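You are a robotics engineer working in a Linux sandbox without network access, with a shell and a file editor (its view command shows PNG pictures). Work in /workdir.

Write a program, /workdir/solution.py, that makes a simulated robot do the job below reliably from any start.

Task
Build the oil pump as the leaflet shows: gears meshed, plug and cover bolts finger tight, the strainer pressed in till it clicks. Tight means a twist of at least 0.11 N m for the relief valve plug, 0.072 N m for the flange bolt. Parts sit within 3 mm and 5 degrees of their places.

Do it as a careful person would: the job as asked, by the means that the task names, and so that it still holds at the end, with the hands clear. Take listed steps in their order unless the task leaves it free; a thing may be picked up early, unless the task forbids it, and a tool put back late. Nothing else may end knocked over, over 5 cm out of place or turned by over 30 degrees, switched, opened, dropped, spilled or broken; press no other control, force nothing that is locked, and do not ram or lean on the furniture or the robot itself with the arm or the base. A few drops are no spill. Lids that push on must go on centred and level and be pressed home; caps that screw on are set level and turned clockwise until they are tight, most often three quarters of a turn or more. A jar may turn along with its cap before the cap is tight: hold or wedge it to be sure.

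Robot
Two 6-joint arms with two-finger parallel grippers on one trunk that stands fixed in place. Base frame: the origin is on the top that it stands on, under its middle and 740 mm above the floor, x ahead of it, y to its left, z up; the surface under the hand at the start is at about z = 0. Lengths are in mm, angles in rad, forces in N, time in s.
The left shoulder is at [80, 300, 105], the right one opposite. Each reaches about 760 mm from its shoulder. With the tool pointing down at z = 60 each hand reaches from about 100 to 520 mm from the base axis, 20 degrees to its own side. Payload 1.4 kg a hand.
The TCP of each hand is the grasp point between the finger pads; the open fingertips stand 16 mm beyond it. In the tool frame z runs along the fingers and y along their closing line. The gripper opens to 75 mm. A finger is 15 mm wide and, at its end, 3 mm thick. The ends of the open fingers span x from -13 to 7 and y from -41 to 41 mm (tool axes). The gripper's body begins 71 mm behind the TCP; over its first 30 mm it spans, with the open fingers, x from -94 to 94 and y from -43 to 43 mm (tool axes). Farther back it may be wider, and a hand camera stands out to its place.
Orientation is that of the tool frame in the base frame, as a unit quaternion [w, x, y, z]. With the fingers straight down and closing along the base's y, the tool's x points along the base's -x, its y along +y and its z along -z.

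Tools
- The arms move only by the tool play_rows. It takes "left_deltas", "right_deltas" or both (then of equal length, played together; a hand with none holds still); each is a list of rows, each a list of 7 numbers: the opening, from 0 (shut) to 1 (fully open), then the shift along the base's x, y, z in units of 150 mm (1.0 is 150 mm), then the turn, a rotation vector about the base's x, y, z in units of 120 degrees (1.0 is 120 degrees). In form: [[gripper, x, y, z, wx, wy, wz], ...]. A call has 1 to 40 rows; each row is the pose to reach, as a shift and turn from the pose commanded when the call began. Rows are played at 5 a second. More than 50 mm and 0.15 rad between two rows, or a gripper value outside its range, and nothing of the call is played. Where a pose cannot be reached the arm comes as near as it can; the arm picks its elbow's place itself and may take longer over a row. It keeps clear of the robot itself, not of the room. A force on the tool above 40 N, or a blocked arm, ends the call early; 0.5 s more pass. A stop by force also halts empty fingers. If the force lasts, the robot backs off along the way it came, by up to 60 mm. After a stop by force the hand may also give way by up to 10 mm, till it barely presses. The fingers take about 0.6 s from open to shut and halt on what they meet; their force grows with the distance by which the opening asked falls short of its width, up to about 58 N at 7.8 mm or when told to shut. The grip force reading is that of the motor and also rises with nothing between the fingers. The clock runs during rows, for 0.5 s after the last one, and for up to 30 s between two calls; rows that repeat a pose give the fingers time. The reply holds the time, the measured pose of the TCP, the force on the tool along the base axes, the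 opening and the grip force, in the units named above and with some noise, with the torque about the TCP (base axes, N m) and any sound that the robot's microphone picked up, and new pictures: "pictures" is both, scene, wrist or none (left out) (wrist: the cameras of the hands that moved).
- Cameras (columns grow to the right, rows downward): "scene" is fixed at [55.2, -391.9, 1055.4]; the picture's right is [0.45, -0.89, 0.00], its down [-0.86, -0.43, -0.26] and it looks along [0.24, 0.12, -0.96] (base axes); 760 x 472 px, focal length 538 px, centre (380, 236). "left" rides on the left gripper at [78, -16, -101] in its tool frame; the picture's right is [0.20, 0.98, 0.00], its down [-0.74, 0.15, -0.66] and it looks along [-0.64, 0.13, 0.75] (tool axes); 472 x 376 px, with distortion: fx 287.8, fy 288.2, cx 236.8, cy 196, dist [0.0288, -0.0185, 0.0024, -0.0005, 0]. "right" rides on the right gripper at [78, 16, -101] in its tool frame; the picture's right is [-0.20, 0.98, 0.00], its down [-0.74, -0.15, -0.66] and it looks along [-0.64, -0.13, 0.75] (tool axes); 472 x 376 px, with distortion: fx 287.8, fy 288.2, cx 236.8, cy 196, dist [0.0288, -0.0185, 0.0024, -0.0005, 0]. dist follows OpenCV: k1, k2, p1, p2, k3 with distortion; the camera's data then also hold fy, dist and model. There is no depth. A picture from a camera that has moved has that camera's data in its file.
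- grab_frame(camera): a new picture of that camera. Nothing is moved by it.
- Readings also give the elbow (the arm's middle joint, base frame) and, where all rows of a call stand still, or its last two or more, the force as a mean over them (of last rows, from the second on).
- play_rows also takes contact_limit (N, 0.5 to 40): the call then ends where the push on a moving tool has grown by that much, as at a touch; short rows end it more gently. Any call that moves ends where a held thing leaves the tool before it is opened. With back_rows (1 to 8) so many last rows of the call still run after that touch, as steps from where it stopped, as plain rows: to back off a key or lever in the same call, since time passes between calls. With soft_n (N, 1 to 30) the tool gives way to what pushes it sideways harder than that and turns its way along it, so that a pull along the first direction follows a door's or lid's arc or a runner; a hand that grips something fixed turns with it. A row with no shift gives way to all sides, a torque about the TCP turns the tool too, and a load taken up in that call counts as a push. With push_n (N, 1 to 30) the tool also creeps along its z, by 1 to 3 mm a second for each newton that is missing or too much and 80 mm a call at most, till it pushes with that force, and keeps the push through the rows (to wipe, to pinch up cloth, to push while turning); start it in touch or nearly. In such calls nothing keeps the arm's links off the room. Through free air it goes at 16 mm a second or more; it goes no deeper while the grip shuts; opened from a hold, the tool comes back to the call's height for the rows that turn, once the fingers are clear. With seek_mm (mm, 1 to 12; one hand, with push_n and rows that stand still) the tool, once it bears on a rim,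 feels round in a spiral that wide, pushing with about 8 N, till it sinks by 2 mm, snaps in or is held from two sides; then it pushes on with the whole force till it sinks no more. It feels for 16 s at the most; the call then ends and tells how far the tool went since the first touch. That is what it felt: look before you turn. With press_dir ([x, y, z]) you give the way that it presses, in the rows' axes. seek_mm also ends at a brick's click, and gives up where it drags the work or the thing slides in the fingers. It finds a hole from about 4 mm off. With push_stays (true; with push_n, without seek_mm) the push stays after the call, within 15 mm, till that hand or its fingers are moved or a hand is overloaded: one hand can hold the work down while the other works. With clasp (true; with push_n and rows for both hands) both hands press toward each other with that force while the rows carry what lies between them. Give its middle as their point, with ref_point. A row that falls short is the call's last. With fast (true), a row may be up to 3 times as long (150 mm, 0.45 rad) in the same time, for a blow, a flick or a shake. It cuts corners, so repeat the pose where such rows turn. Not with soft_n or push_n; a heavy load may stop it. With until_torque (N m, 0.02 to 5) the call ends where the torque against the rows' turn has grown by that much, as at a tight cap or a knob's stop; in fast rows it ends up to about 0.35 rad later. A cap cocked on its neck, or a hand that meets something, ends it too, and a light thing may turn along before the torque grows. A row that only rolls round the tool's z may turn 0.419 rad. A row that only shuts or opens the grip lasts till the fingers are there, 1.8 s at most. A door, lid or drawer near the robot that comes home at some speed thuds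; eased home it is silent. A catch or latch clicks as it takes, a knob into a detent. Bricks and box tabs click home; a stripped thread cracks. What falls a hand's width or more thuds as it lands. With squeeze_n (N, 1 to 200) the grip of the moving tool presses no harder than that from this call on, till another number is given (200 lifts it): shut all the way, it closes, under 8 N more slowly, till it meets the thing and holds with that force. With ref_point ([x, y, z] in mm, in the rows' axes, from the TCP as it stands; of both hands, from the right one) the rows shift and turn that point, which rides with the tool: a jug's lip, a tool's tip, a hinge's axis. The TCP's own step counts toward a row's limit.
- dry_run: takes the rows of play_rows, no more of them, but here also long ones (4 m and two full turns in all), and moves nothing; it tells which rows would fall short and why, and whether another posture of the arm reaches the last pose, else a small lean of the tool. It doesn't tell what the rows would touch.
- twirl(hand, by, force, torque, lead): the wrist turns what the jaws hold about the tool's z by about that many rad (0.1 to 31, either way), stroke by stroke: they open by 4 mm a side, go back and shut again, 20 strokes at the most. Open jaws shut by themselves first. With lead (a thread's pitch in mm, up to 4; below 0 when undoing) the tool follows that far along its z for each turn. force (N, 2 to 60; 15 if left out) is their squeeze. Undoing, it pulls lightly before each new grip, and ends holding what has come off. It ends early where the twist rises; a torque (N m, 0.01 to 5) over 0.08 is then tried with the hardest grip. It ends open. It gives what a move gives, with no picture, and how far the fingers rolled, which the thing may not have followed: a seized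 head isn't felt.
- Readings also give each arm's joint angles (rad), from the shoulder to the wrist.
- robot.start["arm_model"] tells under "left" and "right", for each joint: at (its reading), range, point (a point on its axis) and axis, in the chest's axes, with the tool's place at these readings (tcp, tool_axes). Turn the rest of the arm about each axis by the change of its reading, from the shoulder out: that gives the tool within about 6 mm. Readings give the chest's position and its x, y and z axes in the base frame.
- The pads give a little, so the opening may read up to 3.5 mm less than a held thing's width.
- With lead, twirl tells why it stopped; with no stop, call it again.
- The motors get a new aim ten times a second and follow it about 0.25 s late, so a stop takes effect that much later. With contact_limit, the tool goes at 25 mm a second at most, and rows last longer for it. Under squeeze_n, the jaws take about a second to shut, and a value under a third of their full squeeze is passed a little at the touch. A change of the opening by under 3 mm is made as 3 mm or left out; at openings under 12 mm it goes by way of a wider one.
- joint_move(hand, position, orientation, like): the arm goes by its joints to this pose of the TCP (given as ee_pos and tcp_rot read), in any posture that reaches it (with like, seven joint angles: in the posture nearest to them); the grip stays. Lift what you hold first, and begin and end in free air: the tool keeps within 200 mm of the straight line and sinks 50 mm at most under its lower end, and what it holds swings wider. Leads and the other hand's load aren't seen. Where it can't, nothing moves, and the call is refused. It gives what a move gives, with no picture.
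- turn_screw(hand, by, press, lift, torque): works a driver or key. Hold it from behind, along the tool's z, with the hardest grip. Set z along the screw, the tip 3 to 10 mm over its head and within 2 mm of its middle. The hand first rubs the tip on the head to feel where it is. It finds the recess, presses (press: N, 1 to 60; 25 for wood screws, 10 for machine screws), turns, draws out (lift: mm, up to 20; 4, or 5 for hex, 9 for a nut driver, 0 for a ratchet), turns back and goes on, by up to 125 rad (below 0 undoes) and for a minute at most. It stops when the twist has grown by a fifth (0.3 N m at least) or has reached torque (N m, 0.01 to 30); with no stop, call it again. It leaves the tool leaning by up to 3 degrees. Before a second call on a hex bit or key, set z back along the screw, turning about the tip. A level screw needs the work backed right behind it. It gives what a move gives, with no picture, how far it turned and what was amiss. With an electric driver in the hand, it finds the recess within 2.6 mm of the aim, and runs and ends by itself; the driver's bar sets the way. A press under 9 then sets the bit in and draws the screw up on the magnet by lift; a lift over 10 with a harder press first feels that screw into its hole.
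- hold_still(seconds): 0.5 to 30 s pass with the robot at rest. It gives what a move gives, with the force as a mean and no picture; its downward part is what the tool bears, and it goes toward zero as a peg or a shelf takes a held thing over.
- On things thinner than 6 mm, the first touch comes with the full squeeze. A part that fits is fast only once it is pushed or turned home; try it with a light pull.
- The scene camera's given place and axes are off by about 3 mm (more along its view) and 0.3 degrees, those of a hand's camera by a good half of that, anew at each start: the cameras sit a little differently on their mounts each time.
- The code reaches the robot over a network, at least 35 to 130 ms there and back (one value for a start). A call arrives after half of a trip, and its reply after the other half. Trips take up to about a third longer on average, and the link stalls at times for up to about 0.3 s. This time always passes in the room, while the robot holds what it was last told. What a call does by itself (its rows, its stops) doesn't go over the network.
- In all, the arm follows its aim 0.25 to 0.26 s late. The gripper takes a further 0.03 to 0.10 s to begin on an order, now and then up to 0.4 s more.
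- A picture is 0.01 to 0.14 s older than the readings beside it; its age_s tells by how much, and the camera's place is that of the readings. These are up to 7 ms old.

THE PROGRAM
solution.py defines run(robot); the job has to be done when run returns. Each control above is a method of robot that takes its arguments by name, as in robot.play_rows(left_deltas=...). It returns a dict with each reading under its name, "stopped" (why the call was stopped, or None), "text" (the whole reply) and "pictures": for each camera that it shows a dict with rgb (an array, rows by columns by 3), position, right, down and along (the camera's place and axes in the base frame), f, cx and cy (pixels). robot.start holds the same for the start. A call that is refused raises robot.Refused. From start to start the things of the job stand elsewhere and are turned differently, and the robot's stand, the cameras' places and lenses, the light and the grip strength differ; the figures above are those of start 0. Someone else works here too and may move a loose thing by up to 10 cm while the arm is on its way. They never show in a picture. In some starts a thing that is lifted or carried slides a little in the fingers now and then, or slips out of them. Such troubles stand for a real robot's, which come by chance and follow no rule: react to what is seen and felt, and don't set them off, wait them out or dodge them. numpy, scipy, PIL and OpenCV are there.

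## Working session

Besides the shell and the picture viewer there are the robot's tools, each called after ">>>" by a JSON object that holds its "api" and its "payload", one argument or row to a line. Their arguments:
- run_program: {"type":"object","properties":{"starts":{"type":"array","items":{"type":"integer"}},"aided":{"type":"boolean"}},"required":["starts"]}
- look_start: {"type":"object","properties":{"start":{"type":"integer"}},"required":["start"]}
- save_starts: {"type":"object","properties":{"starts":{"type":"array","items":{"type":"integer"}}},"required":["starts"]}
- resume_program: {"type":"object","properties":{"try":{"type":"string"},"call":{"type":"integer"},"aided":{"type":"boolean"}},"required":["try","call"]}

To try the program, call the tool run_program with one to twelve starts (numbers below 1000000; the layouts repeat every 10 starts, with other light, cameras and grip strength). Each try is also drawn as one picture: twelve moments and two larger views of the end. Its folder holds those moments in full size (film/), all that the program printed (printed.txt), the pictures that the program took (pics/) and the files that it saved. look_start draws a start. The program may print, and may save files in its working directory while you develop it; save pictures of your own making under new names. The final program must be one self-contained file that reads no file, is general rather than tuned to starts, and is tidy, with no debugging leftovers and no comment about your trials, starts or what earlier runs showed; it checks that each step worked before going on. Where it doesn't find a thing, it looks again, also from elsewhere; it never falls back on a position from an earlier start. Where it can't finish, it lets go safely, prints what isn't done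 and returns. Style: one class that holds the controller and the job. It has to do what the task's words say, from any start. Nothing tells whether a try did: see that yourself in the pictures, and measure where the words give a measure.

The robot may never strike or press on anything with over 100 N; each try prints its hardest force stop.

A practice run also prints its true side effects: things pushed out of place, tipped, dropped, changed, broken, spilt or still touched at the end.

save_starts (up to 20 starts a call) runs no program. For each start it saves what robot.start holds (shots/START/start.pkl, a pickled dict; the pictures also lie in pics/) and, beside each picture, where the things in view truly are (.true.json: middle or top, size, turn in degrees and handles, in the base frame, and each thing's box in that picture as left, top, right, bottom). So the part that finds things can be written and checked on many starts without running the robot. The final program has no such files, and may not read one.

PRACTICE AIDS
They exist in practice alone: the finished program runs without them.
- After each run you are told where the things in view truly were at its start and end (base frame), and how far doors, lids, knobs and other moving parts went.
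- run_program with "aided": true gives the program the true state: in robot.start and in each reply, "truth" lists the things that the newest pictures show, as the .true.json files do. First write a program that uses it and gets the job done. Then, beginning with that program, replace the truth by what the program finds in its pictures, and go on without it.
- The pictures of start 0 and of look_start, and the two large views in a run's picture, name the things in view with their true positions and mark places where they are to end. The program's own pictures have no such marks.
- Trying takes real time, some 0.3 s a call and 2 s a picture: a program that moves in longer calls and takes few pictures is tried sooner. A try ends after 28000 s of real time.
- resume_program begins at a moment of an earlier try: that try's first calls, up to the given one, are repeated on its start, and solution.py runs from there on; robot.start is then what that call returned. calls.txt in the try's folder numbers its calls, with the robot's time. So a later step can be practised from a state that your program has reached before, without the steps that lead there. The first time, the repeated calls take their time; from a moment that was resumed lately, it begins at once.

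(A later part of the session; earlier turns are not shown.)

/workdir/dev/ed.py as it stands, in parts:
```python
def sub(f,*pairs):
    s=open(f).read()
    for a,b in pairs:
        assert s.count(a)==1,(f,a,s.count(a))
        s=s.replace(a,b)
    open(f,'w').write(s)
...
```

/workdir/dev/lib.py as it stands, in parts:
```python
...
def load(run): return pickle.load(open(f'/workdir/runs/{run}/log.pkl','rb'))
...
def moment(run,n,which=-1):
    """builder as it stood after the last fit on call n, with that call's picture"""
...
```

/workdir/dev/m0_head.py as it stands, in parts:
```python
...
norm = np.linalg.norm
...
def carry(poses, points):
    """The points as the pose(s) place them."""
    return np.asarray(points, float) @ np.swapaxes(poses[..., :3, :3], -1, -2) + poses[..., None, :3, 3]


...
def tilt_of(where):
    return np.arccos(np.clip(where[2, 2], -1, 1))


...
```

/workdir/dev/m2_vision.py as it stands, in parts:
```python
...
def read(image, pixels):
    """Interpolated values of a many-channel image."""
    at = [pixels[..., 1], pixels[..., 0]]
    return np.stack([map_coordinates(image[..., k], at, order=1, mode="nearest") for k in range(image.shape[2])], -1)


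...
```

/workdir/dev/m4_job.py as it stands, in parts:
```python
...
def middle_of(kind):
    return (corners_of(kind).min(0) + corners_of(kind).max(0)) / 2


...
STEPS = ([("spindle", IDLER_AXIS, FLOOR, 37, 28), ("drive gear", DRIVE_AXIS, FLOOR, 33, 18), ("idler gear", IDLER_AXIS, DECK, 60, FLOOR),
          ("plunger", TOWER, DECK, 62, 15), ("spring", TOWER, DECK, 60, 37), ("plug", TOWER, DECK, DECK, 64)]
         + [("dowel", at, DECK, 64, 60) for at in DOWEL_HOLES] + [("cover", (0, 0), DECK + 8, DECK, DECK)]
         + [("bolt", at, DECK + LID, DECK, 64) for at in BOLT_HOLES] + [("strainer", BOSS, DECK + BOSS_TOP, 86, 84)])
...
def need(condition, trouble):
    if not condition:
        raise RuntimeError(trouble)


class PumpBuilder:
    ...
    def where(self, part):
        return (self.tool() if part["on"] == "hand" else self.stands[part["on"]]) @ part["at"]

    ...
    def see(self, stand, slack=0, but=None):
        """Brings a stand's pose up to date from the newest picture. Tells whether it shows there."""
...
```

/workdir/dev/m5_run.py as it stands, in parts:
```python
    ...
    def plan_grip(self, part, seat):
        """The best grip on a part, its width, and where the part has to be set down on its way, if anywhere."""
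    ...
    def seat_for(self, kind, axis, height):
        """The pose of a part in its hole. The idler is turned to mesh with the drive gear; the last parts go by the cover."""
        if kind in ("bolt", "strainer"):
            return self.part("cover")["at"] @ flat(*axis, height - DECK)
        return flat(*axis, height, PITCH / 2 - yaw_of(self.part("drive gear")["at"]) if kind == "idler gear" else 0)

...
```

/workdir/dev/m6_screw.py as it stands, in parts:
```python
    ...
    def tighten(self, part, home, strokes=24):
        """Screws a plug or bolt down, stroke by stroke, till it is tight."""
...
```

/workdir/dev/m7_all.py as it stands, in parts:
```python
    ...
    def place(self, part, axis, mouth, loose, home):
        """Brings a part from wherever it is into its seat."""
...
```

```bash
cd /workdir/dev; cat m5_run.py
```

```text
    # ------------------------------------------------------------ finding a lost part

    def lose(self, part):
        """Notes that a part is not where it was thought to be."""
        part.update(on=None, at=self.where(part))
        need(False, f"the {part['kind']} is lost")

    def clues(self, kind):
        """For each pixel of the newest view, what is known left out: its likeness to a part's colour, and its edges."""
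        view, back = self.view, inv(self.camera(self.view))
        known = [(shape(bulk(PARTS[part["kind"]])), back @ self.where(part)) for part in self.parts
                 if part["on"] in self.stands and (part["kind"] != "cover" or colour_of(kind) == GREY)]
        known += [(shape(LEAFLET), back @ self.stands["leaflet"])] if "leaflet" in self.stands else []
        free = unhidden(view, known + self.screens(view)[:1])[..., None]
        likes = [likeness(view["colours"], colour) for colour in (colour_of(kind), BENCH, WOOD, BLUE)]
        edges = cv2.GaussianBlur(free * np.dstack([view["field"], norm(view["field"], axis=-1)]), (0, 0), 2)
        return np.dstack([free * (likes[0] / (sum(likes) + 0.02))[..., None], edges])

    def likely_spots(self, kind, clues, centre, reach):
        """Points on level tops near a place, over which the newest view shows a part's colour and edges of all directions."""
        def middles():
            return spots[:, :3] + spots[:, 3:] * [0, 0, 1]

        def mean_clues(around):
            return read(clues, project(self.view, carry(back, middles()[:, None] + level(around, 0)))).mean(1)

        back, half, size = inv(self.camera(self.view)), min(GRIPS[kind][0] / 2, 12), size_of(kind)
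        spots = grid(*[np.arange(*span, 4) for span in AREA], np.array(TOPS) + self.bench, [half, GRIPS[kind][1]])
        spots = spots[norm(spots[:, :2] - centre[:2], axis=1) < reach]
        points = carry(back, middles())
        spots = spots[in_picture(self.view, project(self.view, points)) & (points[:, 2] > 0) & (norm(points, axis=1) < 450)]
        spots = spots[mean_clues([(0, 0)])[:, 0] > 0.4]
        spots = spots[(self.gaps(spots[:, :3] + [0, 0, 9], 0) > 4) & (self.gaps(spots[:, :3] - [0, 0, 4.5], 0) < 0)]
        for model, where in self.screens(self.view):
            spots = spots[~hidden(carry(back, middles()), model, where, 0)]
        edges = mean_clues(np.concatenate([disc(share * size, corners=20) for share in (0.4, 0.7, 1)]))
        scores = mean_clues(disc(0.6 * half, corners=8))[:, 0] * (edges[:, 3] - norm(edges[:, 1:3], axis=1))
        scores, chosen = scores / (1 + norm(spots[:, :2] - centre[:2], axis=1) / 400), []
        while len(chosen) < 16 and scores.max(initial=0) > 0.01:
            chosen.append(spots[scores.argmax(), :3])
            scores[norm(spots[:, :3] - chosen[-1], axis=1) < size] = 0
        return chosen

    def spy(self, part, centre, reach, doubted):
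        """Seeks a part in the newest view, in every way in which it can rest. Returns the best (score, stand, rest)."""
        kind, view, back = part["kind"], self.view, inv(self.camera(self.view))
        clues, model, size, period = self.clues(kind), shape(PARTS[kind]), size_of(kind), GRIPS[kind][2]
        view["tint"] = clues[..., :1]
        steps, guesses = np.linspace(-1, 1, 11) * (0.7 * size + 2), []
        spots = [spot for spot in self.likely_spots(kind, clues, centre, reach) if all(norm(spot - at) > size for at in doubted)]
        for tilt in GRIPS[kind][3] + GRIPS[kind][4]:
            rest = resting(kind, tilt)
            for spot, yaw in itertools.product(spots, np.arange(0, 2 * np.pi if tilt % 180 else period or 0.1, 0.21)):
                stands = flat(*(spot + grid(steps, steps, [0])).T, yaw)
                poses, middle = back @ stands @ rest, back @ flat(*spot, yaw) @ rest
                blur = round(max(0.5 * (steps[1] - steps[0]) * view["focal"][0] / norm(middle[:3, 3]), 1))
                scores = appraise(view, model, middle, poses, [], blur)
                guesses.append((scores.max(), stands[scores.argmax()], rest))
        found, fell = [(0.0, None, None)], part["at"]
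        for _, stand, rest in sorted(guesses, key=lambda guess: -guess[0])[:16]:
            part.update(on=kind, at=rest)
            stand, share = self.match(view, kind, stand, steps[1] - steps[0] + 1, [5, 5, size / 12, size / 600, size / 600, 0.3])
            found.append((plainness(kind, view, model, back @ stand @ rest, self.screens(view, kind), share), stand, rest))
        part.update(on=None, at=fell)
        return max(found, key=lambda one: one[0])

    def pin_down(self, part, stand, centre):
        """Looks at a point on a stand from three sides and seeks a part there, however it leans. Tells whether it shows."""
        kind, looks, sides = part["kind"], [], []
        for _ in range(3):
            sides.append(self.look_at(carry(self.stands[stand], [centre])[0], away=sides))
            if self.see(stand, 8):
                base = inv(self.camera(self.view)) @ self.stands[stand]
                view = blanked(self.view, shape(self.pieces(stand)), base, self.screens(self.view, stand))
                looks.append((dict(view, tint=self.clues(kind)[..., :1]), base, self.screens(view)))
        if len(looks) < 2:
            return False
        score, at = any_pose(kind, looks, centre)
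        self.note("pinned", score, np.r_[at[:3, 3], np.degrees(tilt_of(at))])
        if score > (0.48 if colour_of(kind) == GREY else 0.7):
            part.update(on=stand, at=at, loose=True)
        return part["on"] == stand

    def look_closer(self, part, place, first):
        """Tells whether a part lies at a place where a first look, with that score, seemed to show it."""
        kind = part["kind"]
        self.look_at(place + [0, 0, 10])
        score, spot, rest = self.spy(part, place, 30, [])
        self.note("closer", score, spot is not None and np.r_[spot[:3, 3], np.degrees([yaw_of(spot), tilt_of(rest)])])
        if score < 0.4:
            return False
        for stand in self.stands.keys() & {"pump", *STOCK}:
            where = inv(self.stands[stand]) @ spot @ rest
            if clearance(carry(where, corners_of(kind)), 0, shape(self.pieces(stand))).min() < 5:
                if self.pin_down(part, stand, carry(where, [middle_of(kind)])[0]):
                    return True
                score -= 0.45
        if score > max(CONVINCING, 0.98 - first / 2):
            self.stands[kind] = flat(*spot[:3, 3], yaw_of(spot))
            part.update(on=kind, at=rest, loose=True)
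        return part["on"] == kind

    def hunt(self, part, holes):
        """Looks for a lost part: at those of some holes that it was over, then ever farther from where it was last."""
        kind, last, fell, doubted = part["kind"], part["at"], part["at"][:3, 3], []
        self.stands.pop(kind, None)
        for stand, at, mouth in holes:
            if stand in self.stands and norm((self.stands[stand] @ at)[:2, 3] - fell[:2]) < 25:
                part.update(on=stand, at=at, loose=False)
                self.face(part, [yaw_of(self.tool()) + np.pi])
                if self.in_hole(part):
                    return
                part.update(on=None, at=last)
                if self.pin_down(part, stand, np.r_[at[:2, 3], mouth + 0.7 * middle_of(kind)[2]]):
                    return
        for count, _ in enumerate(self.glances(fell)):
            first, spot, rest = self.spy(part, fell, np.inf, doubted)
            self.note("spied", count, first, spot is not None and np.r_[spot[:3, 3], np.degrees([yaw_of(spot), tilt_of(rest)])])
            if first > 0.62 - 0.01 * count:
                if self.look_closer(part, spot[:3, 3], first + 0.03 * count):
                    return
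                doubted.append(spot[:3, 3])
        need(False, f"the {kind} is not to be found")

    # ------------------------------------------------------------ taking a part

    def turns_of(self, part):
        """The turns about its axis by which a part can be gripped; a loose hexagon turns itself in the fingers."""
        period = GRIPS[part["kind"]][2]
        fixed = period == PITCH or (period == np.pi / 3 and not part["loose"])
        return np.arange(0, 2 * np.pi - 0.01, period if fixed else rad(15))

    def free_spot(self):
        """The spot of the bench, within easy reach, that has most room round it."""
        radii, bearings = grid([270, 310, 350], rad(np.arange(-30, 71, 8))).T
        spots = np.c_[self.hub + radii[:, None] * np.c_[np.cos(bearings), np.sin(bearings)], np.full(len(radii), self.bench)]
        around = spots[:, None] + level(np.r_[disc(45, corners=8), disc(95, corners=12), [(0, 0)]], 15)
        return spots[(self.gaps(around, 0) * np.r_[[3] * 8, [1] * 12, 9]).sum(1).argmax()]

    def plan_grip(self, part, seat):
        """The best grip on a part, its width, and where the part has to be set down on its way, if anywhere."""
        def any_turn(costs):
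            return costs if kind == "cover" else costs.min(-1, keepdims=True)

        kind, station = part["kind"], None
        grips, widths, faults = grips_on(kind, self.turns_of(part))
        ends = [part["at"]] + ([part["at"] @ other_end(kind)] if part["loose"] and kind in REVERSIBLE else [])
        here = self.strain((self.stands[part["on"]] @ ends)[:, None, None] @ grips, widths + 12, 25) + 10 * (abs(grips[..., 2, 1]) > 0.9)
        there = faults + any_turn(self.strain(self.stands["pump"] @ seat @ grips, widths + 6, 22))
        costs = here + there
        if part["loose"] and costs.min() > 18:
            # Let go at a tilt near one of its firm rests, a part comes to rest there.
            rests = GRIPS[kind][3]
            tilts = rests + ((6,) if rests[0] == 0 else ()) + ((110,) if rests[-1] else ())
            spot = self.free_spot()
            stations = np.array([flat(*spot, self.bearing(pose(spot)) + rad([0, 90, 180, 270])) @ resting(kind, tilt) for tilt in tilts])
            falls = abs(np.subtract.outer(tilts, rests)).argmin(1)
            stops = any_turn(self.strain(stations[:, :, None, None] @ grips, widths + 10, 15))
            onward = there
            for _ in range(3):
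                detours = 12 + stops + (stops + onward).min((2, 3), keepdims=True)[falls]
                onward = np.minimum(there, detours.min((0, 1)))
            costs = here + onward
        end, lean, turn = np.unravel_index(costs.argmin(), costs.shape)
        if costs[end, lean, turn] < (here + there)[end, lean, turn]:
            station = stations.reshape(-1, 4, 4)[detours[:, :, lean, turn % detours.shape[3]].argmin()]
        self.note("grip", kind, np.degrees(np.r_[LEANS, 9, 9][lean]), end, turn, costs.min(), here[end, lean, turn], station is not None and np.degrees(tilt_of(station)))
        need(costs.min() < HOPELESS, f"the {kind} is out of reach")
        part["at"], grip = ends[end], grips[lean, turn]
        where = self.where(part)
        tips = carry(where @ grip, [(FRONT, 0, 16), *np.insert(FINGER[:3, 1::-1], 1, 0, axis=1)])
        lift = np.clip(carry(where, corners_of(kind))[:, 2].min() + 0.8 - tips[:, 2].min(), 0, 2)
        return inv(where) @ pose([0, 0, lift]) @ where @ grip, widths[lean, 0], station

    def see_source(self, part):
        """Measures a part in its block. Tells whether it shows there."""
        period = GRIPS[part["kind"]][2]
        turns = grid([0], [0], [0], [0], [0], np.linspace(-period / 2, period / 2, 13))
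        return part["loose"] or part["on"] == "pump" or self.see_part(part, SOCKETED, turns, 0.3 if period else 2) > 0.3

    def see_neighbours(self, stand):
        """Measures the large things close to a loose part, which the fingers have to pass."""
        for other in ("pump", *STOCK):
            if stand in PARTS and other in self.stands and norm((self.stands[other] - self.stands[stand])[:2, 3]) < 160:
                self.see(other, 5)

    def face(self, part, away=()):
        """Looks at a part, following its stand if that has been moved."""
        stand = part["on"]
        for _ in range(4):
            if stand not in self.stands:
                self.seek(stand)
            self.look_at(carry(self.where(part), [grip_axis(part["kind"])])[0], away=away)
            if self.see(stand, 12):
                return
            self.note("MOVED", stand)
            if stand == part["kind"]:
                self.lose(part)
            before, away = self.stands[stand][:2, 3], [yaw_of(self.tool()) + np.pi]
            if stand != "pump" and not self.find(stand, [self.view], before, 130):
                self.seek(stand, before)
        need(False, f"the {stand} does not show well enough")

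    def take(self, part, seat):
        """Picks a part up. Returns where it has to be set down to be gripped anew, if anywhere."""
        kind, stand = part["kind"], part["on"]
        self.face(part)
        if not self.see_source(part):
            self.lose(part)
        self.see_neighbours(stand)
        grip, width, station = self.plan_grip(part, seat)
        tall = carry(self.where(part), corners_of(kind))[:, 2].max() - carry(self.where(part) @ grip, [TIP])[0, 2]
        above = pose([0, 0, tall + 7])
        self.travel(above @ self.where(part) @ grip, width + (18 if abs(grip[2, 1]) > 0.9 else 12))
        self.settle(above @ self.where(part) @ grip, look=True)
        need(self.see(stand, 4), f"the {stand} has moved")
        self.see_source(part)
        if norm(difference(above @ self.where(part) @ grip, self.tool())[:2]) > 3:
            self.settle(above @ self.where(part) @ grip, 2.5)
        self.settle(self.where(part) @ grip, 1.3)
        self.grip(0, look=True)
        self.see(stand)
        self.note("shut", self.width(), self.state["right_finger_force"], twist(inv(self.where(part) @ grip) @ self.tool()))
        if not -4.5 < self.width() - width < (3 if part["loose"] else 1) or self.state["stopped"]:
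            self.lose(part)
        sunk = max({"pump": DECK + LID, kind: 0}.get(stand, BLOCK_TOP) - part["at"][2, 3], 0)
        at = inv(self.tool()) @ self.where(part)
        if kind != "cover":
            period = PITCH if "gear" in kind else 1e-3
            at = at @ flat(0, 0, 0, period * np.round(np.arctan2(-at[1, 0], at[1, 1]) / period))
        part.update(on="hand", at=at, width=self.width(), shows=0.0)
        self.doubt = 0.5
        self.rise(sunk + 6, 3, 0.7)
        self.rise(14, look=True)
        self.see_held(part)
        return station

    def see_held(self, part):
        """Measures how a part sits in the fingers; it may have slid in them."""
        before, near = part["at"], np.linspace(-2.1, 2.1, 7) if not part["shows"] else [-0.7, 0, 0.7]
        share = self.see_part(part, HELD if tilt_of(before) > rad(147) else HELD_ASLANT, grid(near, near, [0], [0], [0], [0]))
        if share < max(0.55, 0.8 * part["shows"]):
            swing = inv(before)[:3, 1]
            slides = [np.r_[inv(before)[:3, :3] @ [x, 0, z], angle * swing]
                      for x, z, angle in grid(np.arange(-4, 4.1), [-2, 0, 2, 4, 6], rad(np.arange(-24, 25, 3)))]
            fitted, part["at"] = part["at"], before
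            better = self.see_part(part, SLID, slides, share + 0.08)
            if better <= share + 0.08:
                part["at"] = fitted
            self.note("SLID?", share, better)
            share = max(share, better)
        part["shows"] = max(share, (part["shows"] + share) / 2)

    def let_go(self, part, stand, rest):
        opening = self.width() + 9.5
        part.update(on=stand, at=rest, loose=stand is None)
        self.grip(opening)
        self.doubt = 0.5
        self.rise(32, look=True)

    def set_down(self, part, station=None):
        """Lays the held part on the bench, in a given pose or else as it is held."""
        kind = part["kind"]
        if station is None:
            turn = pose(-self.where(part)[:3, 3]) @ self.where(part)
            station = pose(self.free_spot() - [0, 0, carry(turn, corners_of(kind))[:, 2].min()]) @ turn
        station = self.handiest(part, station)
        self.travel(pose([0, 0, 14]) @ station @ inv(part["at"]), look=True)
        self.see_held(part)
        self.settle(pose([0, 0, 8]) @ station @ inv(part["at"]), 2.5)
        self.rise(-10, 1.5, 0.3)
        self.let_go(part, None, station)

    # ------------------------------------------------------------ fitting a part

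    def seat_for(self, kind, axis, height):
        """The pose of a part in its hole. The idler is turned to mesh with the drive gear; the last parts go by the cover."""
        if kind in ("bolt", "strainer"):
            return self.part("cover")["at"] @ flat(*axis, height - DECK)
        return flat(*axis, height, PITCH / 2 - yaw_of(self.part("drive gear")["at"]) if kind == "idler gear" else 0)

    def handiest(self, part, goal):
        """Of the turns in which the held part fits a place, the one that suits the arm best."""
        goals = goal @ flat(0, 0, 0, np.arange(0, 2 * np.pi - 0.01, GRIPS[part["kind"]][2] if "gear" in part["kind"] or part["kind"] == "cover" else rad(15)))
        return goals[self.strain(goals @ inv(part["at"]), self.width() + 7, 18).argmin()]

    def over(self, part, seat, height):
        """The tool's pose with the held part some way above a seat."""
        return self.stands["pump"] @ seat @ pose([0, 0, height]) @ inv(part["at"])

    def off(self, part, seat):
        return twist(inv(self.stands["pump"] @ seat) @ self.where(part))

    def hover(self, part, seat):
        for _ in range(3):
            self.settle(self.over(part, seat, 3.5), pivot=part["at"][:3, 3], look=True)
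            need(self.see("pump", 3), "the pump is not to be seen")
            self.see_held(part)
            self.note("hover", self.off(part, seat))
            if norm(self.off(part, seat)[:2]) < 1.3:
                break

    def sink(self, part, seat, depth):
        """Rocks the held part down into its hole. Tells how deep it went."""
        line = self.line(self.over(part, seat, -depth), 1.0)
        self.steer(np.r_[line, [line[-1]] * 3], part["at"][:3, 3], np.r_[np.ones(len(line)), 0.7, 0.4, 0], look=True)
        self.see("pump")
        self.note("sunk", depth, self.off(part, seat), self.state["right_force"])
        return -self.off(part, seat)[2]

    def insert(self, part, seat, depth):
        """Carries the held part to the pump and leads it from the hole's mouth down to a seat. Returns the mouth."""
        kind = part["kind"]
        seat = inv(self.stands["pump"]) @ self.handiest(part, self.stands["pump"] @ seat) @ pose([0, 0, depth])
        self.travel(self.over(part, seat, max(DECK - seat[2, 3], 0) + 14), look=True)
        need(self.see("pump", 8), "the pump is not to be seen")
        self.see_held(part)
        for aside in FEELING:
            self.hover(part, seat)
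            aim = seat @ pose([*aside, 0])
            if (depth < 9 or self.sink(part, aim, 6) > 3) and self.sink(part, aim, depth + 2.5 * (kind in THREADS)) > depth - 3:
                return seat
        need(False, f"the {kind} does not go in")

    def press_home(self, part, seat, depth):
        """Pushes the held part on till it clicks."""
        for beyond in (7, 11, 15, 19):
            if not self.clicked:
                self.sink(part, seat, depth + beyond)
        self.steer(self.line(self.over(part, seat, -depth - 1), 2), TIP, 0)

    def shows_colour(self, part, points):
        """The share of some points on the pump that show a part's hue."""
        colours = read(self.view["colours"], project(self.view, carry(inv(self.camera(self.view)) @ self.stands["pump"], points)))
        along = colours @ colour_of(part["kind"]) / norm(colour_of(part["kind"]))
        return np.mean(along > np.maximum(0.85 * norm(colours, axis=1), 0.27))

    def sticks_out(self, part):
        """Tells whether a part covers any of the tower's top."""
        return self.shows_colour(part, level(disc(10.5, *TOWER, 24), DECK)) > 0.1

    def in_tower(self, part):
        """Looks straight down the tower's bore. Tells whether the part is what shows there."""
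        tower = self.stands["pump"] @ pose([*TOWER, DECK + 175])
        goals = pose(tower[:3, 3]) @ heading(self.bearing(tower) + rad(np.arange(-90, 91, 30)), -0.35) @ pose(-self.mount[:3, 3])
        self.travel(goals[self.strain(goals, 75, 5).argmin()], 75, look=True)
        bore = np.concatenate([disc(radius, *TOWER, 12) for radius in (2, 4, 5.5, 7)])
        share = self.see("pump", 8, part) and self.shows_colour(part, level(bore, DECK - 10))
        self.note("bore", share)
        return share > 0.15 and not self.sticks_out(part)

    def in_hole(self, part):
        """Tells whether a part is in the hole where it is thought to be, and measures how deep."""
        kind, rest, near = part["kind"], part["at"], [-0.7, 0, 0.7]
        if not self.see(part["on"], 5, part):
            return False
        if part["on"] == "pump" and kind in ("plunger", "spring"):
            self.note("proud", self.sticks_out(part))
            return not self.sticks_out(part) and self.in_tower(part)
        reach = min(GRIPS[kind][2] / 2, 0.06 if kind == "cover" else 1)
        turns = np.linspace(-reach, reach, 13 if reach else 1)
        fits = []
        for heights, spread in (([0], 1.5), (np.arange(0, 30, 1.0), 10)):
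            part["at"] = rest
            share = self.see_part(part, [0.6, 0.6, spread, 0.005, 0.005, 0.01 + reach], grid(near, near, heights, [0], [0], turns))
            fits.append((share - spread / 70, part["at"]))
            self.note("seated", share, twist(inv(rest) @ part["at"]))
        share, at = max(fits, key=lambda fit: fit[0])
        shows = share > (0.4 if kind == "strainer" else 0.57)
        part["at"] = at if shows else rest
        return shows
```

```bash
cd /workdir/dev; cat m6_screw.py m7_all.py; cat devlog.py x18.py x19.py build.sh
```

```text
    # ------------------------------------------------------------ screwing

    def see_cover(self):
        """Measures how far the cover is turned in the play of its dowels; the bolts draw it into line."""
        cover, pivot, fits = self.part("cover"), np.mean(DOWEL_HOLES, axis=0), []
        for turn in rad(np.arange(-2.1, 2.2, 0.7)):
            cover["at"] = flat(*pivot, DECK, turn) @ flat(*-pivot)
            where, share = self.match(self.view, "pump", self.stands["pump"], 1.5, STEADY)
            fits.append((share - abs(turn), cover["at"], where))
        _, cover["at"], self.stands["pump"] = max(fits, key=lambda fit: fit[0])
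        self.note("cover", np.degrees(yaw_of(cover["at"])), np.array([fit[0] * 100 for fit in fits]))

    def round_head(self, part, angles):
        """Upright tool pose(s) on a screw's head, turned by angles from the arm's plane."""
        head = self.where(part) @ pose(grip_axis(part["kind"]))
        return pose(head[:3, 3]) @ heading(self.bearing(head) + angles) @ pose([-1.5, 0, -16])

    def roll(self, part):
        """The angle of round_head at which the hand stands."""
        return wrap(yaw_of(self.tool()) + np.pi - self.bearing(self.where(part)))

    def wind_back(self, part):
        """Turns the open fingers back to a pair of flats, measures the head and shuts the fingers on it."""
        def flats(limit):
            return limit - (limit + self.bearing(self.where(part)) - yaw_of(self.where(part))) % (np.pi / 3)

        start, now = flats(rad(100)), self.roll(part)
        self.grip(1.16 * GRIPS[part["kind"]][0] + 9)
        self.glide(self.round_head(part, np.linspace(now, start, 2 + int(abs(start - now) / 0.115))[1:]), look=True)
        self.see("pump", 3, part)
        self.see_part(part, [0.2, 0.2, 1.0, 0.002, 0.002, 1], grid([0], [0], [0], [0], [0], np.linspace(-0.5, 0.5, 13)))
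        goal = self.round_head(part, flats(min(start + rad(30), rad(106))))
        miss = twist(inv(goal) @ self.tool())
        if norm(miss * [0.6, 0.5, 1, 0, 0, 12]) > 1.4:
            self.settle(goal, 1.5, step=20)
        self.grip(0)
        return miss

    def turn_head(self, part, by, step, **limits):
        """Turns the gripped head clockwise. Returns how far it went."""
        before, start = self.roll(part), self.tool_at(self.aim)
        angles = np.r_[np.linspace(0, by, 2 + int(by / step))[1:], by, by]
        axis, lead = self.where(part)[:3, 3], THREADS[part["kind"]][0] / (2 * np.pi)
        self.steer(flat(*axis[:2], axis[2] - lead * angles, -angles) @ pose(-axis) @ start, TIP, 0, **limits)
        turned = before - self.roll(part)
        part["at"] = part["at"] @ flat(0, 0, -lead * turned, -turned)
        return turned

    def stroke_head(self, part, frictions):
        """One stroke of the hand. Tells whether the screw is now tight."""
        end, wanted = rad(-88), THREADS[part["kind"]][1]
        self.turn_head(part, self.roll(part) - end, 0.14, until_torque=0.17)
        if not self.state["stopped"]:
            frictions.append(self.state["right_wrist_torque"][2])
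            return False
        width, grown = self.width(), []
        while self.roll(part) > end and len(grown) < 40:
            self.turn_head(part, rad(10 if len(grown) > 2 and grown[-1] < 0.1 else 4), 0.1)
            grown.append(self.state["right_wrist_torque"][2] - np.median(frictions or [0.1]))
            self.note("twist", grown[-1], self.width())
            if grown[-1] > wanted or (max(grown) > 0.2 and self.width() > width + 0.5):
                return True
        return False

    def tighten(self, part, home, strokes=24):
        """Screws a plug or bolt down, stroke by stroke, till it is tight."""
        kind, frictions, top = part["kind"], [], part["at"][2, 3]
        self.travel(pose([0, 0, 18]) @ self.round_head(part, 0), 1.16 * GRIPS[kind][0] + 9)
        self.settle(self.round_head(part, 0), 2)
        for count in range(strokes):
            miss = self.wind_back(part)
            height, width = part["at"][2, 3], self.width()
            need(count < 6 or height < top - 1.2 or height < home + 2.2, f"the {kind} has not caught its thread")
            tight = self.stroke_head(part, frictions)
            self.note("stroke", count, height, width, miss, frictions[-1:], self.state["right_force"])
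            if tight and height < home + 2.2:
                self.turn_head(part, rad(-3), 0.1)
                self.let_go(part, "pump", part["at"])
                return
        self.let_go(part, "pump", part["at"])
        need(strokes < 24, f"the {kind} does not get tight")


    # ------------------------------------------------------------ the whole job

    def place(self, part, axis, mouth, loose, home):
        """Brings a part from wherever it is into its seat."""
        kind = part["kind"]
        seat = self.seat_for(kind, axis, loose)
        for _ in range(4):
            station = None if part["on"] == "hand" else self.take(part, seat)
            if station is None:
                break
            self.set_down(part, station)
            self.hunt(part, [])
        need(part["on"] == "hand", f"no grip on the {kind} suits its seat")
        seat = self.insert(part, seat, mouth - loose)
        if kind == "strainer":
            self.press_home(part, seat, mouth - loose)
        rest = loose if kind in THREADS else home
        self.let_go(part, "pump", pose([0, 0, rest - mouth]) @ seat)
        if not self.in_hole(part):
            self.lose(part)
        need(self.clicked if kind == "strainer" else part["at"][2, 3] < rest + 2.5, f"the {kind} is not home")

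    def attempt(self, part, axis, mouth, loose, home):
        """Carries a step of the leaflet on from wherever its part is."""
        kind = part["kind"]
        rest = loose if kind in THREADS else home
        if part["on"] is None:
            self.hunt(part, [("pump", self.seat_for(kind, axis, home), mouth)] + part["holes"])
        if part["on"] != "pump" or part["loose"] or not (self.clicked if kind == "strainer" else part["at"][2, 3] < rest + 2.5):
            self.clicked = False
            self.place(part, axis, mouth, loose, home)
        if kind in ("cover", "bolt"):
            self.see_cover()
        if kind in THREADS:
            self.tighten(part, home)

    def fit(self, kind, *seat):
        """One step of the leaflet; what goes wrong in it is made good, a few times over."""
        part = next(part for part in self.parts if part["kind"] == kind and part["on"] != "pump")
        self.shunned = []
        for again in range(7):
            try:
                if again:
                    self.back_off(again % 3 == 0)
                return self.attempt(part, *seat)
            except (RuntimeError, self.robot.Refused) as trouble:
                self.note("TROUBLE", trouble)
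                need(again < 6, trouble)
                self.shunned.append(self.tool())
                if part["on"] == "pump":
                    part.update(on=None, at=self.where(part))

    def back_off(self, empty):
        """Gets the hand clear of whatever it was working on; if so told, it lays its load down."""
        held = [part for part in self.parts if part["on"] == "hand"]
        if not held:
            self.grip(max(self.width() + 9, self.opening))
        self.rise(30, 4, 0.7)
        if held and empty:
            self.set_down(held[0])

    def build(self):
        left = list(STEPS)
        try:
            self.park_left()
            self.survey()
            while left:
                self.fit(*left[0])
                left.pop(0)
        except (RuntimeError, self.robot.Refused) as trouble:
            print(f"Gave up: {trouble}. Not done: {', '.join(step[0] for step in left)}.")
        try:
            self.back_off(True)
        except (RuntimeError, self.robot.Refused) as trouble:
            print(f"The hand may not be clear: {trouble}.")


def run(robot):
    PumpBuilder(robot).build()

import pickle, time, sys, traceback, copy
np.set_printoptions(suppress=True, linewidth=200, precision=1)
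class Logged:
    def __init__(s, robot): s.r = robot; s.log = []; s.start = robot.start; s.Refused = robot.Refused; s.out = open('notes.txt', 'w'); s.fits = []; s.base = 0
    def __getattr__(s, name):
        def f(**k):
            r = getattr(s.r, name)(**k); s.log.append((name, k, r))
            if r.get('time_s', 0) > getattr(type(s), 'cap', 3300): raise TimeoutError('cap')
            if r.get('stopped'): print(f'   [{len(s.log)}] STOP', r['stopped'][:90], file=s.out)
            if 'out of reach' in r['text']: print(f'   [{len(s.log)}] REACH', r['text'].split('out of reach')[1][40:140], file=s.out)
            if r.get('heard'): print(f'   [{len(s.log)}] HEARD', r['heard'], file=s.out)
            return r
        return f
    def save(s):
        s.out.close()
        for _, _, r in s.log:
            for p in (r.get('pictures') or {}).values(): p['rgb'] = cv2.imencode('.png', p['rgb'])[1]
        pickle.dump((s.start, s.log), open('log.pkl', 'wb')); pickle.dump(s.fits, open('fits.pkl', 'wb'))
def fmt(x):
    if isinstance(x, np.ndarray) and x.shape == (6,): return str(x * [1,1,1,57.3,57.3,57.3] + 0)
    return f'{x:.2f}' if isinstance(x, float) else str(x)
TN = {'drive gear': 'drive', 'bolt': 'flange'}
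class Dev(PumpBuilder):
    def note(s, *w):
        if isinstance(w[-1], tuple): w = w[:-1]
        if w[0] in ('see', 'part', 'MOVED', 'spied', 'closer', 'pinned'): s.robot.fits.append((len(s.robot.log), w[:3], s.snapshot()))
        if w[0] in ('sunk', 'seated', 'proud', 'shut', 'stroke', 'hover', 'spied', 'closer', 'pinned'): w = w + (s.true(),)
        print(f'[{len(s.robot.log)}|{s.state["time_s"]:.0f}]', *map(fmt, w), file=s.robot.out, flush=True)
    def true(s):
        at = s.tool()[:3, 3]; T = [t for r in [x[2] for x in s.robot.log if x[2].get('pictures')][-1:] for t in r.get('truth', []) if TN.get(s.kind, s.kind) in t['name']]
        t = min(T, key=lambda t: norm(t['centre'] - at), default=None)
        return t and f"T{[int(x) for x in t['centre'][:2]]} z{[int(x) for x in t['foot_top_z']]} y{t['yaw']:.0f} t{t['tilt']}"
    def snapshot(s): return copy.deepcopy({k: v for k, v in s.__dict__.items() if k not in ('robot', 'state', 'view')})
    def keep(s, name):
        pickle.dump(s.snapshot(), open(name + '.state', 'wb')); print('KEPT', name, 'after call', len(s.robot.log), file=s.robot.out)
    @classmethod
    def back(c, L, path):
        s = c.__new__(c); s.__dict__.update(pickle.load(open('/workdir/runs/' + path + '.state', 'rb'))); s.robot = L; s.state = L.start; s.view = None; return s
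    def some(s, kind, on=None): return next(p for p in s.parts if p['kind'] == kind and (p['on'] != 'pump' if on is None else p['on'] == on))
    def fit(s, *step):
        s.kind = step[0]; k = sum(p['on'] == 'pump' for p in s.parts); s.keep(f's{k}'); s.note('=====', step[0]); return PumpBuilder.fit(s, *step)
def guarded(L, f):
    try: f(); print('END', L.log[-1][2].get('time_s'))
    except Exception as e: traceback.print_exc(file=L.out); print('FAILED', len(L.log), repr(e))
    finally: L.save()
import os, random
START=int(os.getcwd().split('start')[-1]) if 'start' in os.getcwd() else 0
EARLY=[(k,1) for k in range(9)]
LATE=[(6,0),(7,0),(8,0),(13,1),(9,1),(10,1),(11,1),(12,1)]
class Dropper(Logged):
    armed=None; cap=2000
    def play_rows(s, **k):
        f=Logged.__getattr__(s,'play_rows'); rows=k.get('right_deltas'); held=[p for p in s.job.parts if p['on']=='hand']
        if s.armed is None or not held or rows is None: return f(**k)
        if s.armed>=len(rows): s.armed-=len(rows); return f(**k)
        n=s.armed; s.armed=None; rows=[list(r) for r in (rows+rows[-1:]*2)[:n+2]]
        for r in rows[n:]: r[0]=min(1,(held[0]['width']+12)/75)
        f(right_deltas=rows,pictures='none'); r=dict(f(right_deltas=[[0]*7],pictures=k['pictures'])); r['stopped']='the held thing left the tool'
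        s.job.state=r; s.job.note('DROPPED',n,s.job.where(held[0])[:3,3]); return r
class Drop(Dev):
    def tighten(s, part, home): pass
    def build(s):
        s.park_left(); s.survey(); plan=LATE if START%2 else EARLY
        if plan is LATE: plan=plan[:3]+plan[4:]+plan[3:4]
        for k,drop in plan:
            part=s.some(STEPS[k][0]); s.robot.armed=random.Random(START*20+k).randint(8,62) if drop else None
            try: s.fit(*STEPS[k])
            except RuntimeError as e:
                s.note('TROUBLE','GAVE UP',e,s.true()); s.robot.armed=None; s.back_off(True)
                if k in (1,8): break
                s.parts=[p for p in s.parts if p is not part]; s.stands.pop(part['kind'],None)
def run(robot):
    L=Dropper(robot); L.job=j=Drop(L); guarded(L, j.build)
def run(robot):
    L=Logged(robot); j=Dev(L); guarded(L, j.build)
#!/bin/sh
# usage: build.sh [dev footer files...]
cd /workdir/dev
if [ $# -eq 0 ]; then cat m[0-9]_*.py | grep -v '^ *self\.note(' | python3 -c "import sys; print(sys.stdin.read().replace('    def note(self, *what):\n        pass\n\n',''),end='')" > ../solution.py
else cat m[0-9]_*.py devlog.py "$@" > ../solution.py; fi
python3 -m py_compile ../solution.py
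```

```bash
cd /workdir/dev; cat t28.py t29.py lib.py ed.py; ls /tmp/pin*.pkl /tmp/eps.pkl
```

```text
# collect lost-part episodes near the pump / blocks, with views
from lib import *
import re, copy, sys
TN = {'drive gear': 'drive', 'bolt': 'flange','idler gear':'idler gear','spindle':'spindle'}
E_=[]
for d in sorted(glob.glob('/workdir/runs/02[45]_start*')):
    run=os.path.basename(d); st,log=load(run); fits=pickle.load(open(d+'/fits.pkl','rb')); eps=[]; cur=None
    for l in open(d+'/notes.txt'):
        m=re.match(r'\[(\d+)\|\d+\] (\S+) ?(.*)',l)
        if not m: continue
        n=int(m[1])
        if m[2]=='TROUBLE' and 'is lost' in m[3] and 'GAVE' not in m[3]: cur=[m[3][4:].split(' is ')[0],n,n]; eps.append(cur)
        elif cur and m[2] in('spied','closer','seated','proud','bore','see'): cur[2]=n
        elif cur and m[2] in('grip','====='): cur[2]=n; cur=None
    for kind,a,b in eps:
        ns=[n for n in range(a+1,b+1) if log[n-1][2].get('pictures')]
        if len(ns)<2: continue
        j=moment(run,ns[-1]); 
        if 'pump' not in j.stands: continue
        T=flat(364.3,-152,0,rad(-45)); off=j.stands['pump']@inv(T)
        tr=[(n,t) for n in ns for t in log[n-1][2].get('truth',[]) if TN.get(kind,kind) in t['name']]
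        lost=[p for f in fits if f[0]>a for p in f[2]['parts'] if p['kind']==kind and p['on'] in(None,kind)]
        homes=[j.where(p)[:3,3] for p in j.parts if p['kind']==kind and p['on'] in('pump',*STOCK)]
        tr=[t for n,t in tr if t['tilt']>3 or kind not in('bolt','dowel') or all(norm(carry(off,[t['centre']])[0][:2]-h[:2])>8 for h in homes)]
        if not tr: continue
        t=tr[-1]; c=carry(off,[t['centre']])[0]
        near=[s for s in('pump',*STOCK) if s in j.stands and clearance(carry(inv(j.stands[s]),[c]),0,shape(bulk(STANDS[s])))[0]<size_of(kind)+4]
        E_.append(dict(run=run,kind=kind,ns=ns,t=t,c=c,near=near))
pickle.dump(E_,open('/tmp/eps.pkl','wb'))
print(len(E_),sum(bool(e['near']) for e in E_))
print('; '.join(f"{i}:{e['run'][1:3]}_{e['run'][9:]} {e['kind'][:5]} {e['ns'][0]}+{len(e['ns'])} {e['near'][0][:2]} z{e['t']['centre'][2]:.0f}t{e['t']['tilt']}" for i,e in enumerate(E_) if e['near']))
from lib import *
import sys, time, itertools
from multiprocessing import Pool
E_=pickle.load(open('/tmp/eps.pkl','rb'))
def looks_of(e,stand,c):
    L=[]
    for n in e['ns'][:14]:
        j=moment(e['run'],n); j.note=lambda *w:0; kind=e['kind']
        for p in j.parts:
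            if p['kind']==kind and (p['on']==kind or (p['on'] in j.stands and norm(j.where(p)[:2,3]-e['c'][:2])<25)): p['on']=None
        j.stands.pop(kind,0)
        x=carry(inv(j.camera(j.view)),[c])[0]
        if norm(x)<290 and in_picture(j.view,project(j.view,x),40) and not hidden(x[None],*j.screens(j.view)[0],8)[0] and j.see(stand,8):
            v=j.view; v['tint']=j.clues(kind)[...,:1]; base=inv(j.camera(v))@j.stands[stand]
            L.append(((blanked(v,shape(j.pieces(stand)),base,j.screens(v,stand)),base,j.screens(v)),(j.camera(v)[:3,3]-c)/norm(x),n,j))
    return max(itertools.combinations(L,min(3,len(L))),key=lambda S:sum(norm(a[1]-b[1])**.5 for a,b in itertools.combinations(S,2)))
def job(a):
    i,shift=(a.split('+')+[None])[:2]; e=E_[int(i)]; rng=np.random.default_rng(int(i)); stand=e['near'][0] if e['near'] else 'pump'; kind=e['kind']
    j=moment(e['run'],e['ns'][-1]); S=j.stands[stand]
    c=e['c']+rng.uniform(-8,8,3) if shift is None else carry(S,[eval(shift)])[0]
    L=looks_of(e,stand,c)
    if len(L)<2: return f'{a} few views',None
    t0=time.time(); score,at=any_pose(kind,[l[0] for l in L],carry(inv(S),[c])[0]); j=L[-1][3]; pickle.dump((e,stand,at,L[-1][2]),open(f'/tmp/pin{i}.pkl','wb'))
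    mid=carry(S@at,[middle_of(kind)])[0]; ims=[]; M=shape(PARTS[kind]); H=int(size_of(kind)*1.6+14)
    for (v,b,s),_,n,_ in L:
        sc=180/(2*H); im=dots(canvas(v,sc),v,M,b@at,s,(0,255,0)); x,y=(np.clip(project(v,carry(b@at,[middle_of(kind)]))[0],H,[471-H,375-H])*sc).astype(int)
        im=np.ascontiguousarray(im[max(y-90,0):y+90,max(x-90,0):x+90]); cv2.putText(im,f'{i}:{n}',(3,12),0,.45,(255,255,0)); ims.append(im)
    sep=max(np.degrees(norm(x[1]-y[1])) for x in L for y in L)
    return f"{a} {kind[:6]} v{len(L)} sep{sep:.0f} score {score:.2f} tilt {np.degrees(tilt_of(at)):.0f}/{e['t']['tilt']} err {(mid-e['c']).round()} {time.time()-t0:.0f}s".replace('. ',' '),tile(ims+[ims[0]*0]*(3-len(ims)),3)
if __name__=='__main__':
    with Pool(2) as P: R=P.map(job,sys.argv[1:],1)
    print('\n'.join(r[0] for r in R)); save('a.png',tile([r[1] for r in R if r[1] is not None],3))
import pickle,os
_d=os.path.dirname(os.path.abspath(__file__))
import glob
exec(compile(''.join(open(f).read() for f in sorted(glob.glob(_d+'/m[0-9]_*.py'))),'/workdir/solution.py','exec'))
np.set_printoptions(suppress=True,linewidth=200,precision=2)
MOUNT = frame([78, 16.4, -101.5], [[-0.2028, 0.9792, 0], [-0.7389, -0.153, -0.6562], [-0.6425, -0.133, 0.7546]])
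def load(run): return pickle.load(open(f'/workdir/runs/{run}/log.pkl','rb'))
def campose(p): return frame(p['position'],[p['right'],p['down'],p['along']])
def canvas(view,sc=3,gam=.7): return cv2.resize((255*(np.clip(view['rgb'],0,255)/255)**gam).astype(np.uint8),None,fx=sc,fy=sc,interpolation=cv2.INTER_CUBIC)
def dots(im,view,model,where,screens=(),col=(255,0,0)):
    sc=im.shape[1]/view['rgb'].shape[1]
    for p in project(view,carry(where,showing(view,model,where,screens)[0])): cv2.circle(im,tuple(int(x) for x in((p+.5)*sc-.5)*16),14,col,-1,cv2.LINE_AA,4)
    return im
def save(path,im): cv2.imwrite('/workdir/v/'+path,np.ascontiguousarray(im[...,::-1]))
def tile(ims,cols):
    h=max(i.shape[0] for i in ims); w=max(i.shape[1] for i in ims); W=np.zeros((h*-(-len(ims)//cols),w*cols,3),np.uint8)
    for k,i in enumerate(ims): W[k//cols*h:k//cols*h+i.shape[0],k%cols*w:k%cols*w+i.shape[1]]=i
    return W
def angles_of(ch,r):
    return inverse(ch,campose(r['pictures']['right'])@inv(MOUNT),np.array(r['right_joint angles'])[JOINTS])[0]
OFF0=rad([0,-.5,1.1,-.6,-1.55,-4.6]); M0=MOUNT.copy(); M0[:3,3]=[81.8,17.5,-102.5]
def views_of(run,off=OFF0,M=M0):
    st,log=load(run); ch=chain_of(st,'right'); V={}
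    for n,tag,k,r,c in log:
        if r.get('pictures') and 'right' in r['pictures'] and 'right_ee_pos' in r:
            v=develop(r['pictures']['right']); v['q']=angles_of(ch,r); v['camera']=pose([0,0,2])@forward(ch,v['q']+off)[0]@M
            v['screens']=[(shape(bulk(gripper(r['right_gripper_width']))),inv(M))]; V[tag]=v
    return st,V
class R: pass
def replay(run):
    st,log=load(run); r=R(); r.start=st; j=PumpBuilder(r); V=[]; T={}
    for n,k,rep in log:
        j.state=rep
        if rep.get('pictures'): j.take_in(rep['pictures']['right']); V.append(j.view)
        for t in rep.get('truth',[]): T[t['name'].replace('wide ','').replace('pump ','')]=t
    return j,V,T
def xyy(P): return np.r_[P[:3,3],np.degrees(yaw_of(P)),np.degrees(tilt_of(P))].round(1)
def overlay(j,v,sc=2):
    im=canvas(v,sc)
    for s,W in dict(j.stands,hand=None).items():
        if j.pieces(s): dots(im,v,shape(j.pieces(s)),inv(j.mount) if s=='hand' else inv(j.camera(v))@W,j.screens(v,s),(0,255,0) if s=='hand' else (255,0,0))
    return im

def rgb_of(p): return p['rgb'] if p['rgb'].ndim==3 else cv2.imdecode(p['rgb'],1)
_C={}
def moment(run,n,which=-1):
    """builder as it stood after the last fit on call n, with that call's picture"""
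    if run not in _C: _C.clear(); _C[run]=load(run)+(pickle.load(open(f'/workdir/runs/{run}/fits.pkl','rb')),)
    st,log,fits=_C[run]
    while not (log[n-1][2].get('pictures') or {}).get('right'): n-=1
    F=[f for f in fits if f[0]==n] or [f for f in fits if f[0]<=n][-1:]
    import copy
    j=PumpBuilder.__new__(PumpBuilder); j.__dict__.update(copy.deepcopy(F[which][2])); j.stands.pop('hand',0); [p.setdefault('loose',p['on']==p['kind']) for p in j.parts]; j.state=log[n-1][2]; p=dict(j.state['pictures']['right']); p['rgb']=rgb_of(p); j.take_in(p); return j
def sub(f,*pairs):
    s=open(f).read()
    for a,b in pairs:
        assert s.count(a)==1,(f,a,s.count(a))
        s=s.replace(a,b)
    open(f,'w').write(s)
def cut(f,a,b,new):
    s=open(f).read(); i=s.index(a); k=s.index(b,i) if b else len(s); open(f,'w').write(s[:i]+new+s[k:])
/tmp/eps.pkl
/tmp/pin101.pkl
/tmp/pin102.pkl
/tmp/pin106.pkl
/tmp/pin107.pkl
/tmp/pin111.pkl
/tmp/pin14.pkl
/tmp/pin35.pkl
/tmp/pin36.pkl
/tmp/pin39.pkl
/tmp/pin42.pkl
/tmp/pin59.pkl
/tmp/pin64.pkl
/tmp/pin71.pkl
/tmp/pin78.pkl
/tmp/pin83.pkl
/tmp/pin86.pkl
```

```bash
cd /workdir/dev; cat > t30.py <<'EOF'
from lib import *
import sys,time
for i in sys.argv[1:]:
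    e,stand,at,n=pickle.load(open(f'/tmp/pin{i}.pkl','rb')); kind=e['kind']
    j=moment(e['run'],n); N=[]; j.note=lambda *w:N.append(w); j.shunned=[]
    j.stands.pop(kind,0)
    part=next((p for p in j.parts if p['kind']==kind and (p['on'] in (None,kind))),None) or next(p for p in j.parts if p['kind']==kind and p['on'] in j.stands and norm(j.where(p)[:2,3]-e['c'][:2])<25)
    part.update(on=stand,at=at,loose=True); j.see(stand,8)
    st=next(s for s in STEPS if s[0]==kind); t0=time.time()
    try: j.plan_grip(part,j.seat_for(kind,st[1],st[3])); r=''
    except RuntimeError as x: r='HOPELESS'
    w=N[-1]
    print(i,e['run'][1:3],e['run'][9:],kind,stand,carry(at,[middle_of(kind)])[0].round(),f'tilt {np.degrees(tilt_of(at)):.0f} | lean {w[2]:.0f} cost {w[5]:.0f} here {w[6]:.0f} station {w[7]}',r,f'{time.time()-t0:.0f}s')
EOF
python3 t30.py 35 36 39 59 107 42 64 71 111 78 83 86 102 106 101 14
```

```text
35 25 11 bolt pump [38. 27. 85.] tilt 18 | lean 7 cost 6 here 2 station False  0s
36 25 11 bolt pump [-41. -20.  85.] tilt 62 | lean 70 cost 30 here 2 station 74.0  1s
39 25 12 spindle pump [18.  8. 62.] tilt 30 | lean 30 cost 8 here 1 station False  0s
59 25 14 spindle pump [16.  7. 62.] tilt 24 | lean 25 cost 8 here 1 station False  0s
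107 25 24 spindle pump [17.  9. 62.] tilt 29 | lean 30 cost 10 here 2 station False  0s
42 25 12 idler gear pump [13. -3. 82.] tilt 43 | lean 0 cost 3 here 1 station False  0s
64 25 14 plunger pump [84.  3. 77.] tilt 68 | lean 90 cost 38 here 0 station 110.0  2s
71 25 16 drive gear pump [-11.  -4.  69.] tilt 40 | lean 25 cost 16 here 7 station False  0s
111 25 24 drive gear pump [-16.   1.  72.] tilt 9 | lean 14 cost 6 here 1 station False  0s
78 25 17 bolt pump [ 36. -31.  86.] tilt 28 | lean 7 cost 4 here 1 station False  0s
83 25 18 drive gear parts block [56. 65. 27.] tilt 18 | lean 0 cost 3 here 2 station False  0s
86 25 18 spring pump [85.  5. 78.] tilt 62 | lean -110 cost 32 here 3 station 110.0  2s
102 25 22 spring pump [55.  2. 78.] tilt 61 | lean -6 cost 10 here 5 station False  1s
106 25 22 dowel pump [20. 34. 76.] tilt 84 | lean 90 cost 38 here 3 station 109.99999999999999  3s
101 25 22 plunger pump [81. -5. 80.] tilt 42 | lean 0 cost 7 here 3 station False  1s
14 24 3 dowel parts block [  2. -33.  26.] tilt 66 | lean -90 cost 30 here 0 station 89.99999999999999  2s
```

```bash
cd /workdir/dev; cat > c13.py <<'EOF'
from ed import *
s=open('m7_all.py').read()
s=s.replace('def place(self, part, axis, mouth, loose, home)','def place(self, part, axis, mouth, release, home)').replace('self.seat_for(kind, axis, loose)','self.seat_for(kind, axis, release)')
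s=s.replace('mouth - loose','mouth - release').replace('rest = loose if','rest = release if').replace('axis, mouth, loose, home)','axis, mouth, release, home)')
open('m7_all.py','w').write(s)
sub('m6_screw.py',('def tighten(self, part, home, strokes=24):','def tighten(self, part, home):'),('range(strokes)','range(24)'),
('''        need(strokes < 24, f"the {kind} does not get tight")

''','''        need(False, f"the {kind} does not get tight")
'''))
EOF
python3 c13.py; grep -n loose m7_all.py; ./build.sh x18.py; cat sm.sh n.sh
```

```text
30:        if part["on"] != "pump" or part["loose"] or not (self.clicked if kind == "strainer" else part["at"][2, 3] < rest + 2.5):
#!/bin/bash
# sm.sh run starts... : one-line story per start
r=$1; shift
for s in "$@"; do echo -n "--- $s: "; ./n.sh ${r}_$s 0 9999 | grep -E "TROUBLE|=====|DROPPED|STOP|Error" | sed -E 's/ T\[.*//; s/ TROUBLE( the)?/ !/; s/ DROPPED.*/ DROP/; s/ =====/=/; s/ STOP.*force.*/ FORCE/; s/ STOP.*held.*/ SLIP/; s/^ *\[//; s/\]//' | grep -v "is lost" | cut -c1-46 | awk -F'[ =]' '{k=$0; sub(/^[0-9]+/,"",k); if(k==p){c++} else {if(c)printf "(+%d)",c; c=0; printf "; %s",$0}; p=k} END{if(c)printf "(+%d)",c; print ""}'; done
#!/bin/bash
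# n.sh run from to [grep -v pattern]
grep -v -E "^KEPT|${4:- see | part }" /workdir/runs/${1/_/_start}/notes.txt | awk -F'[][|]' -v a=$2 -v b=$3 '$2+0>=a && $2+0<=b' | sed -E 's/\|[0-9]+\]/]/; s/ +/ /g; s/\[ /[/g; s/\. / /g; s/-0 /0 /g; s/ \]/]/g' | cut -c1-130
```

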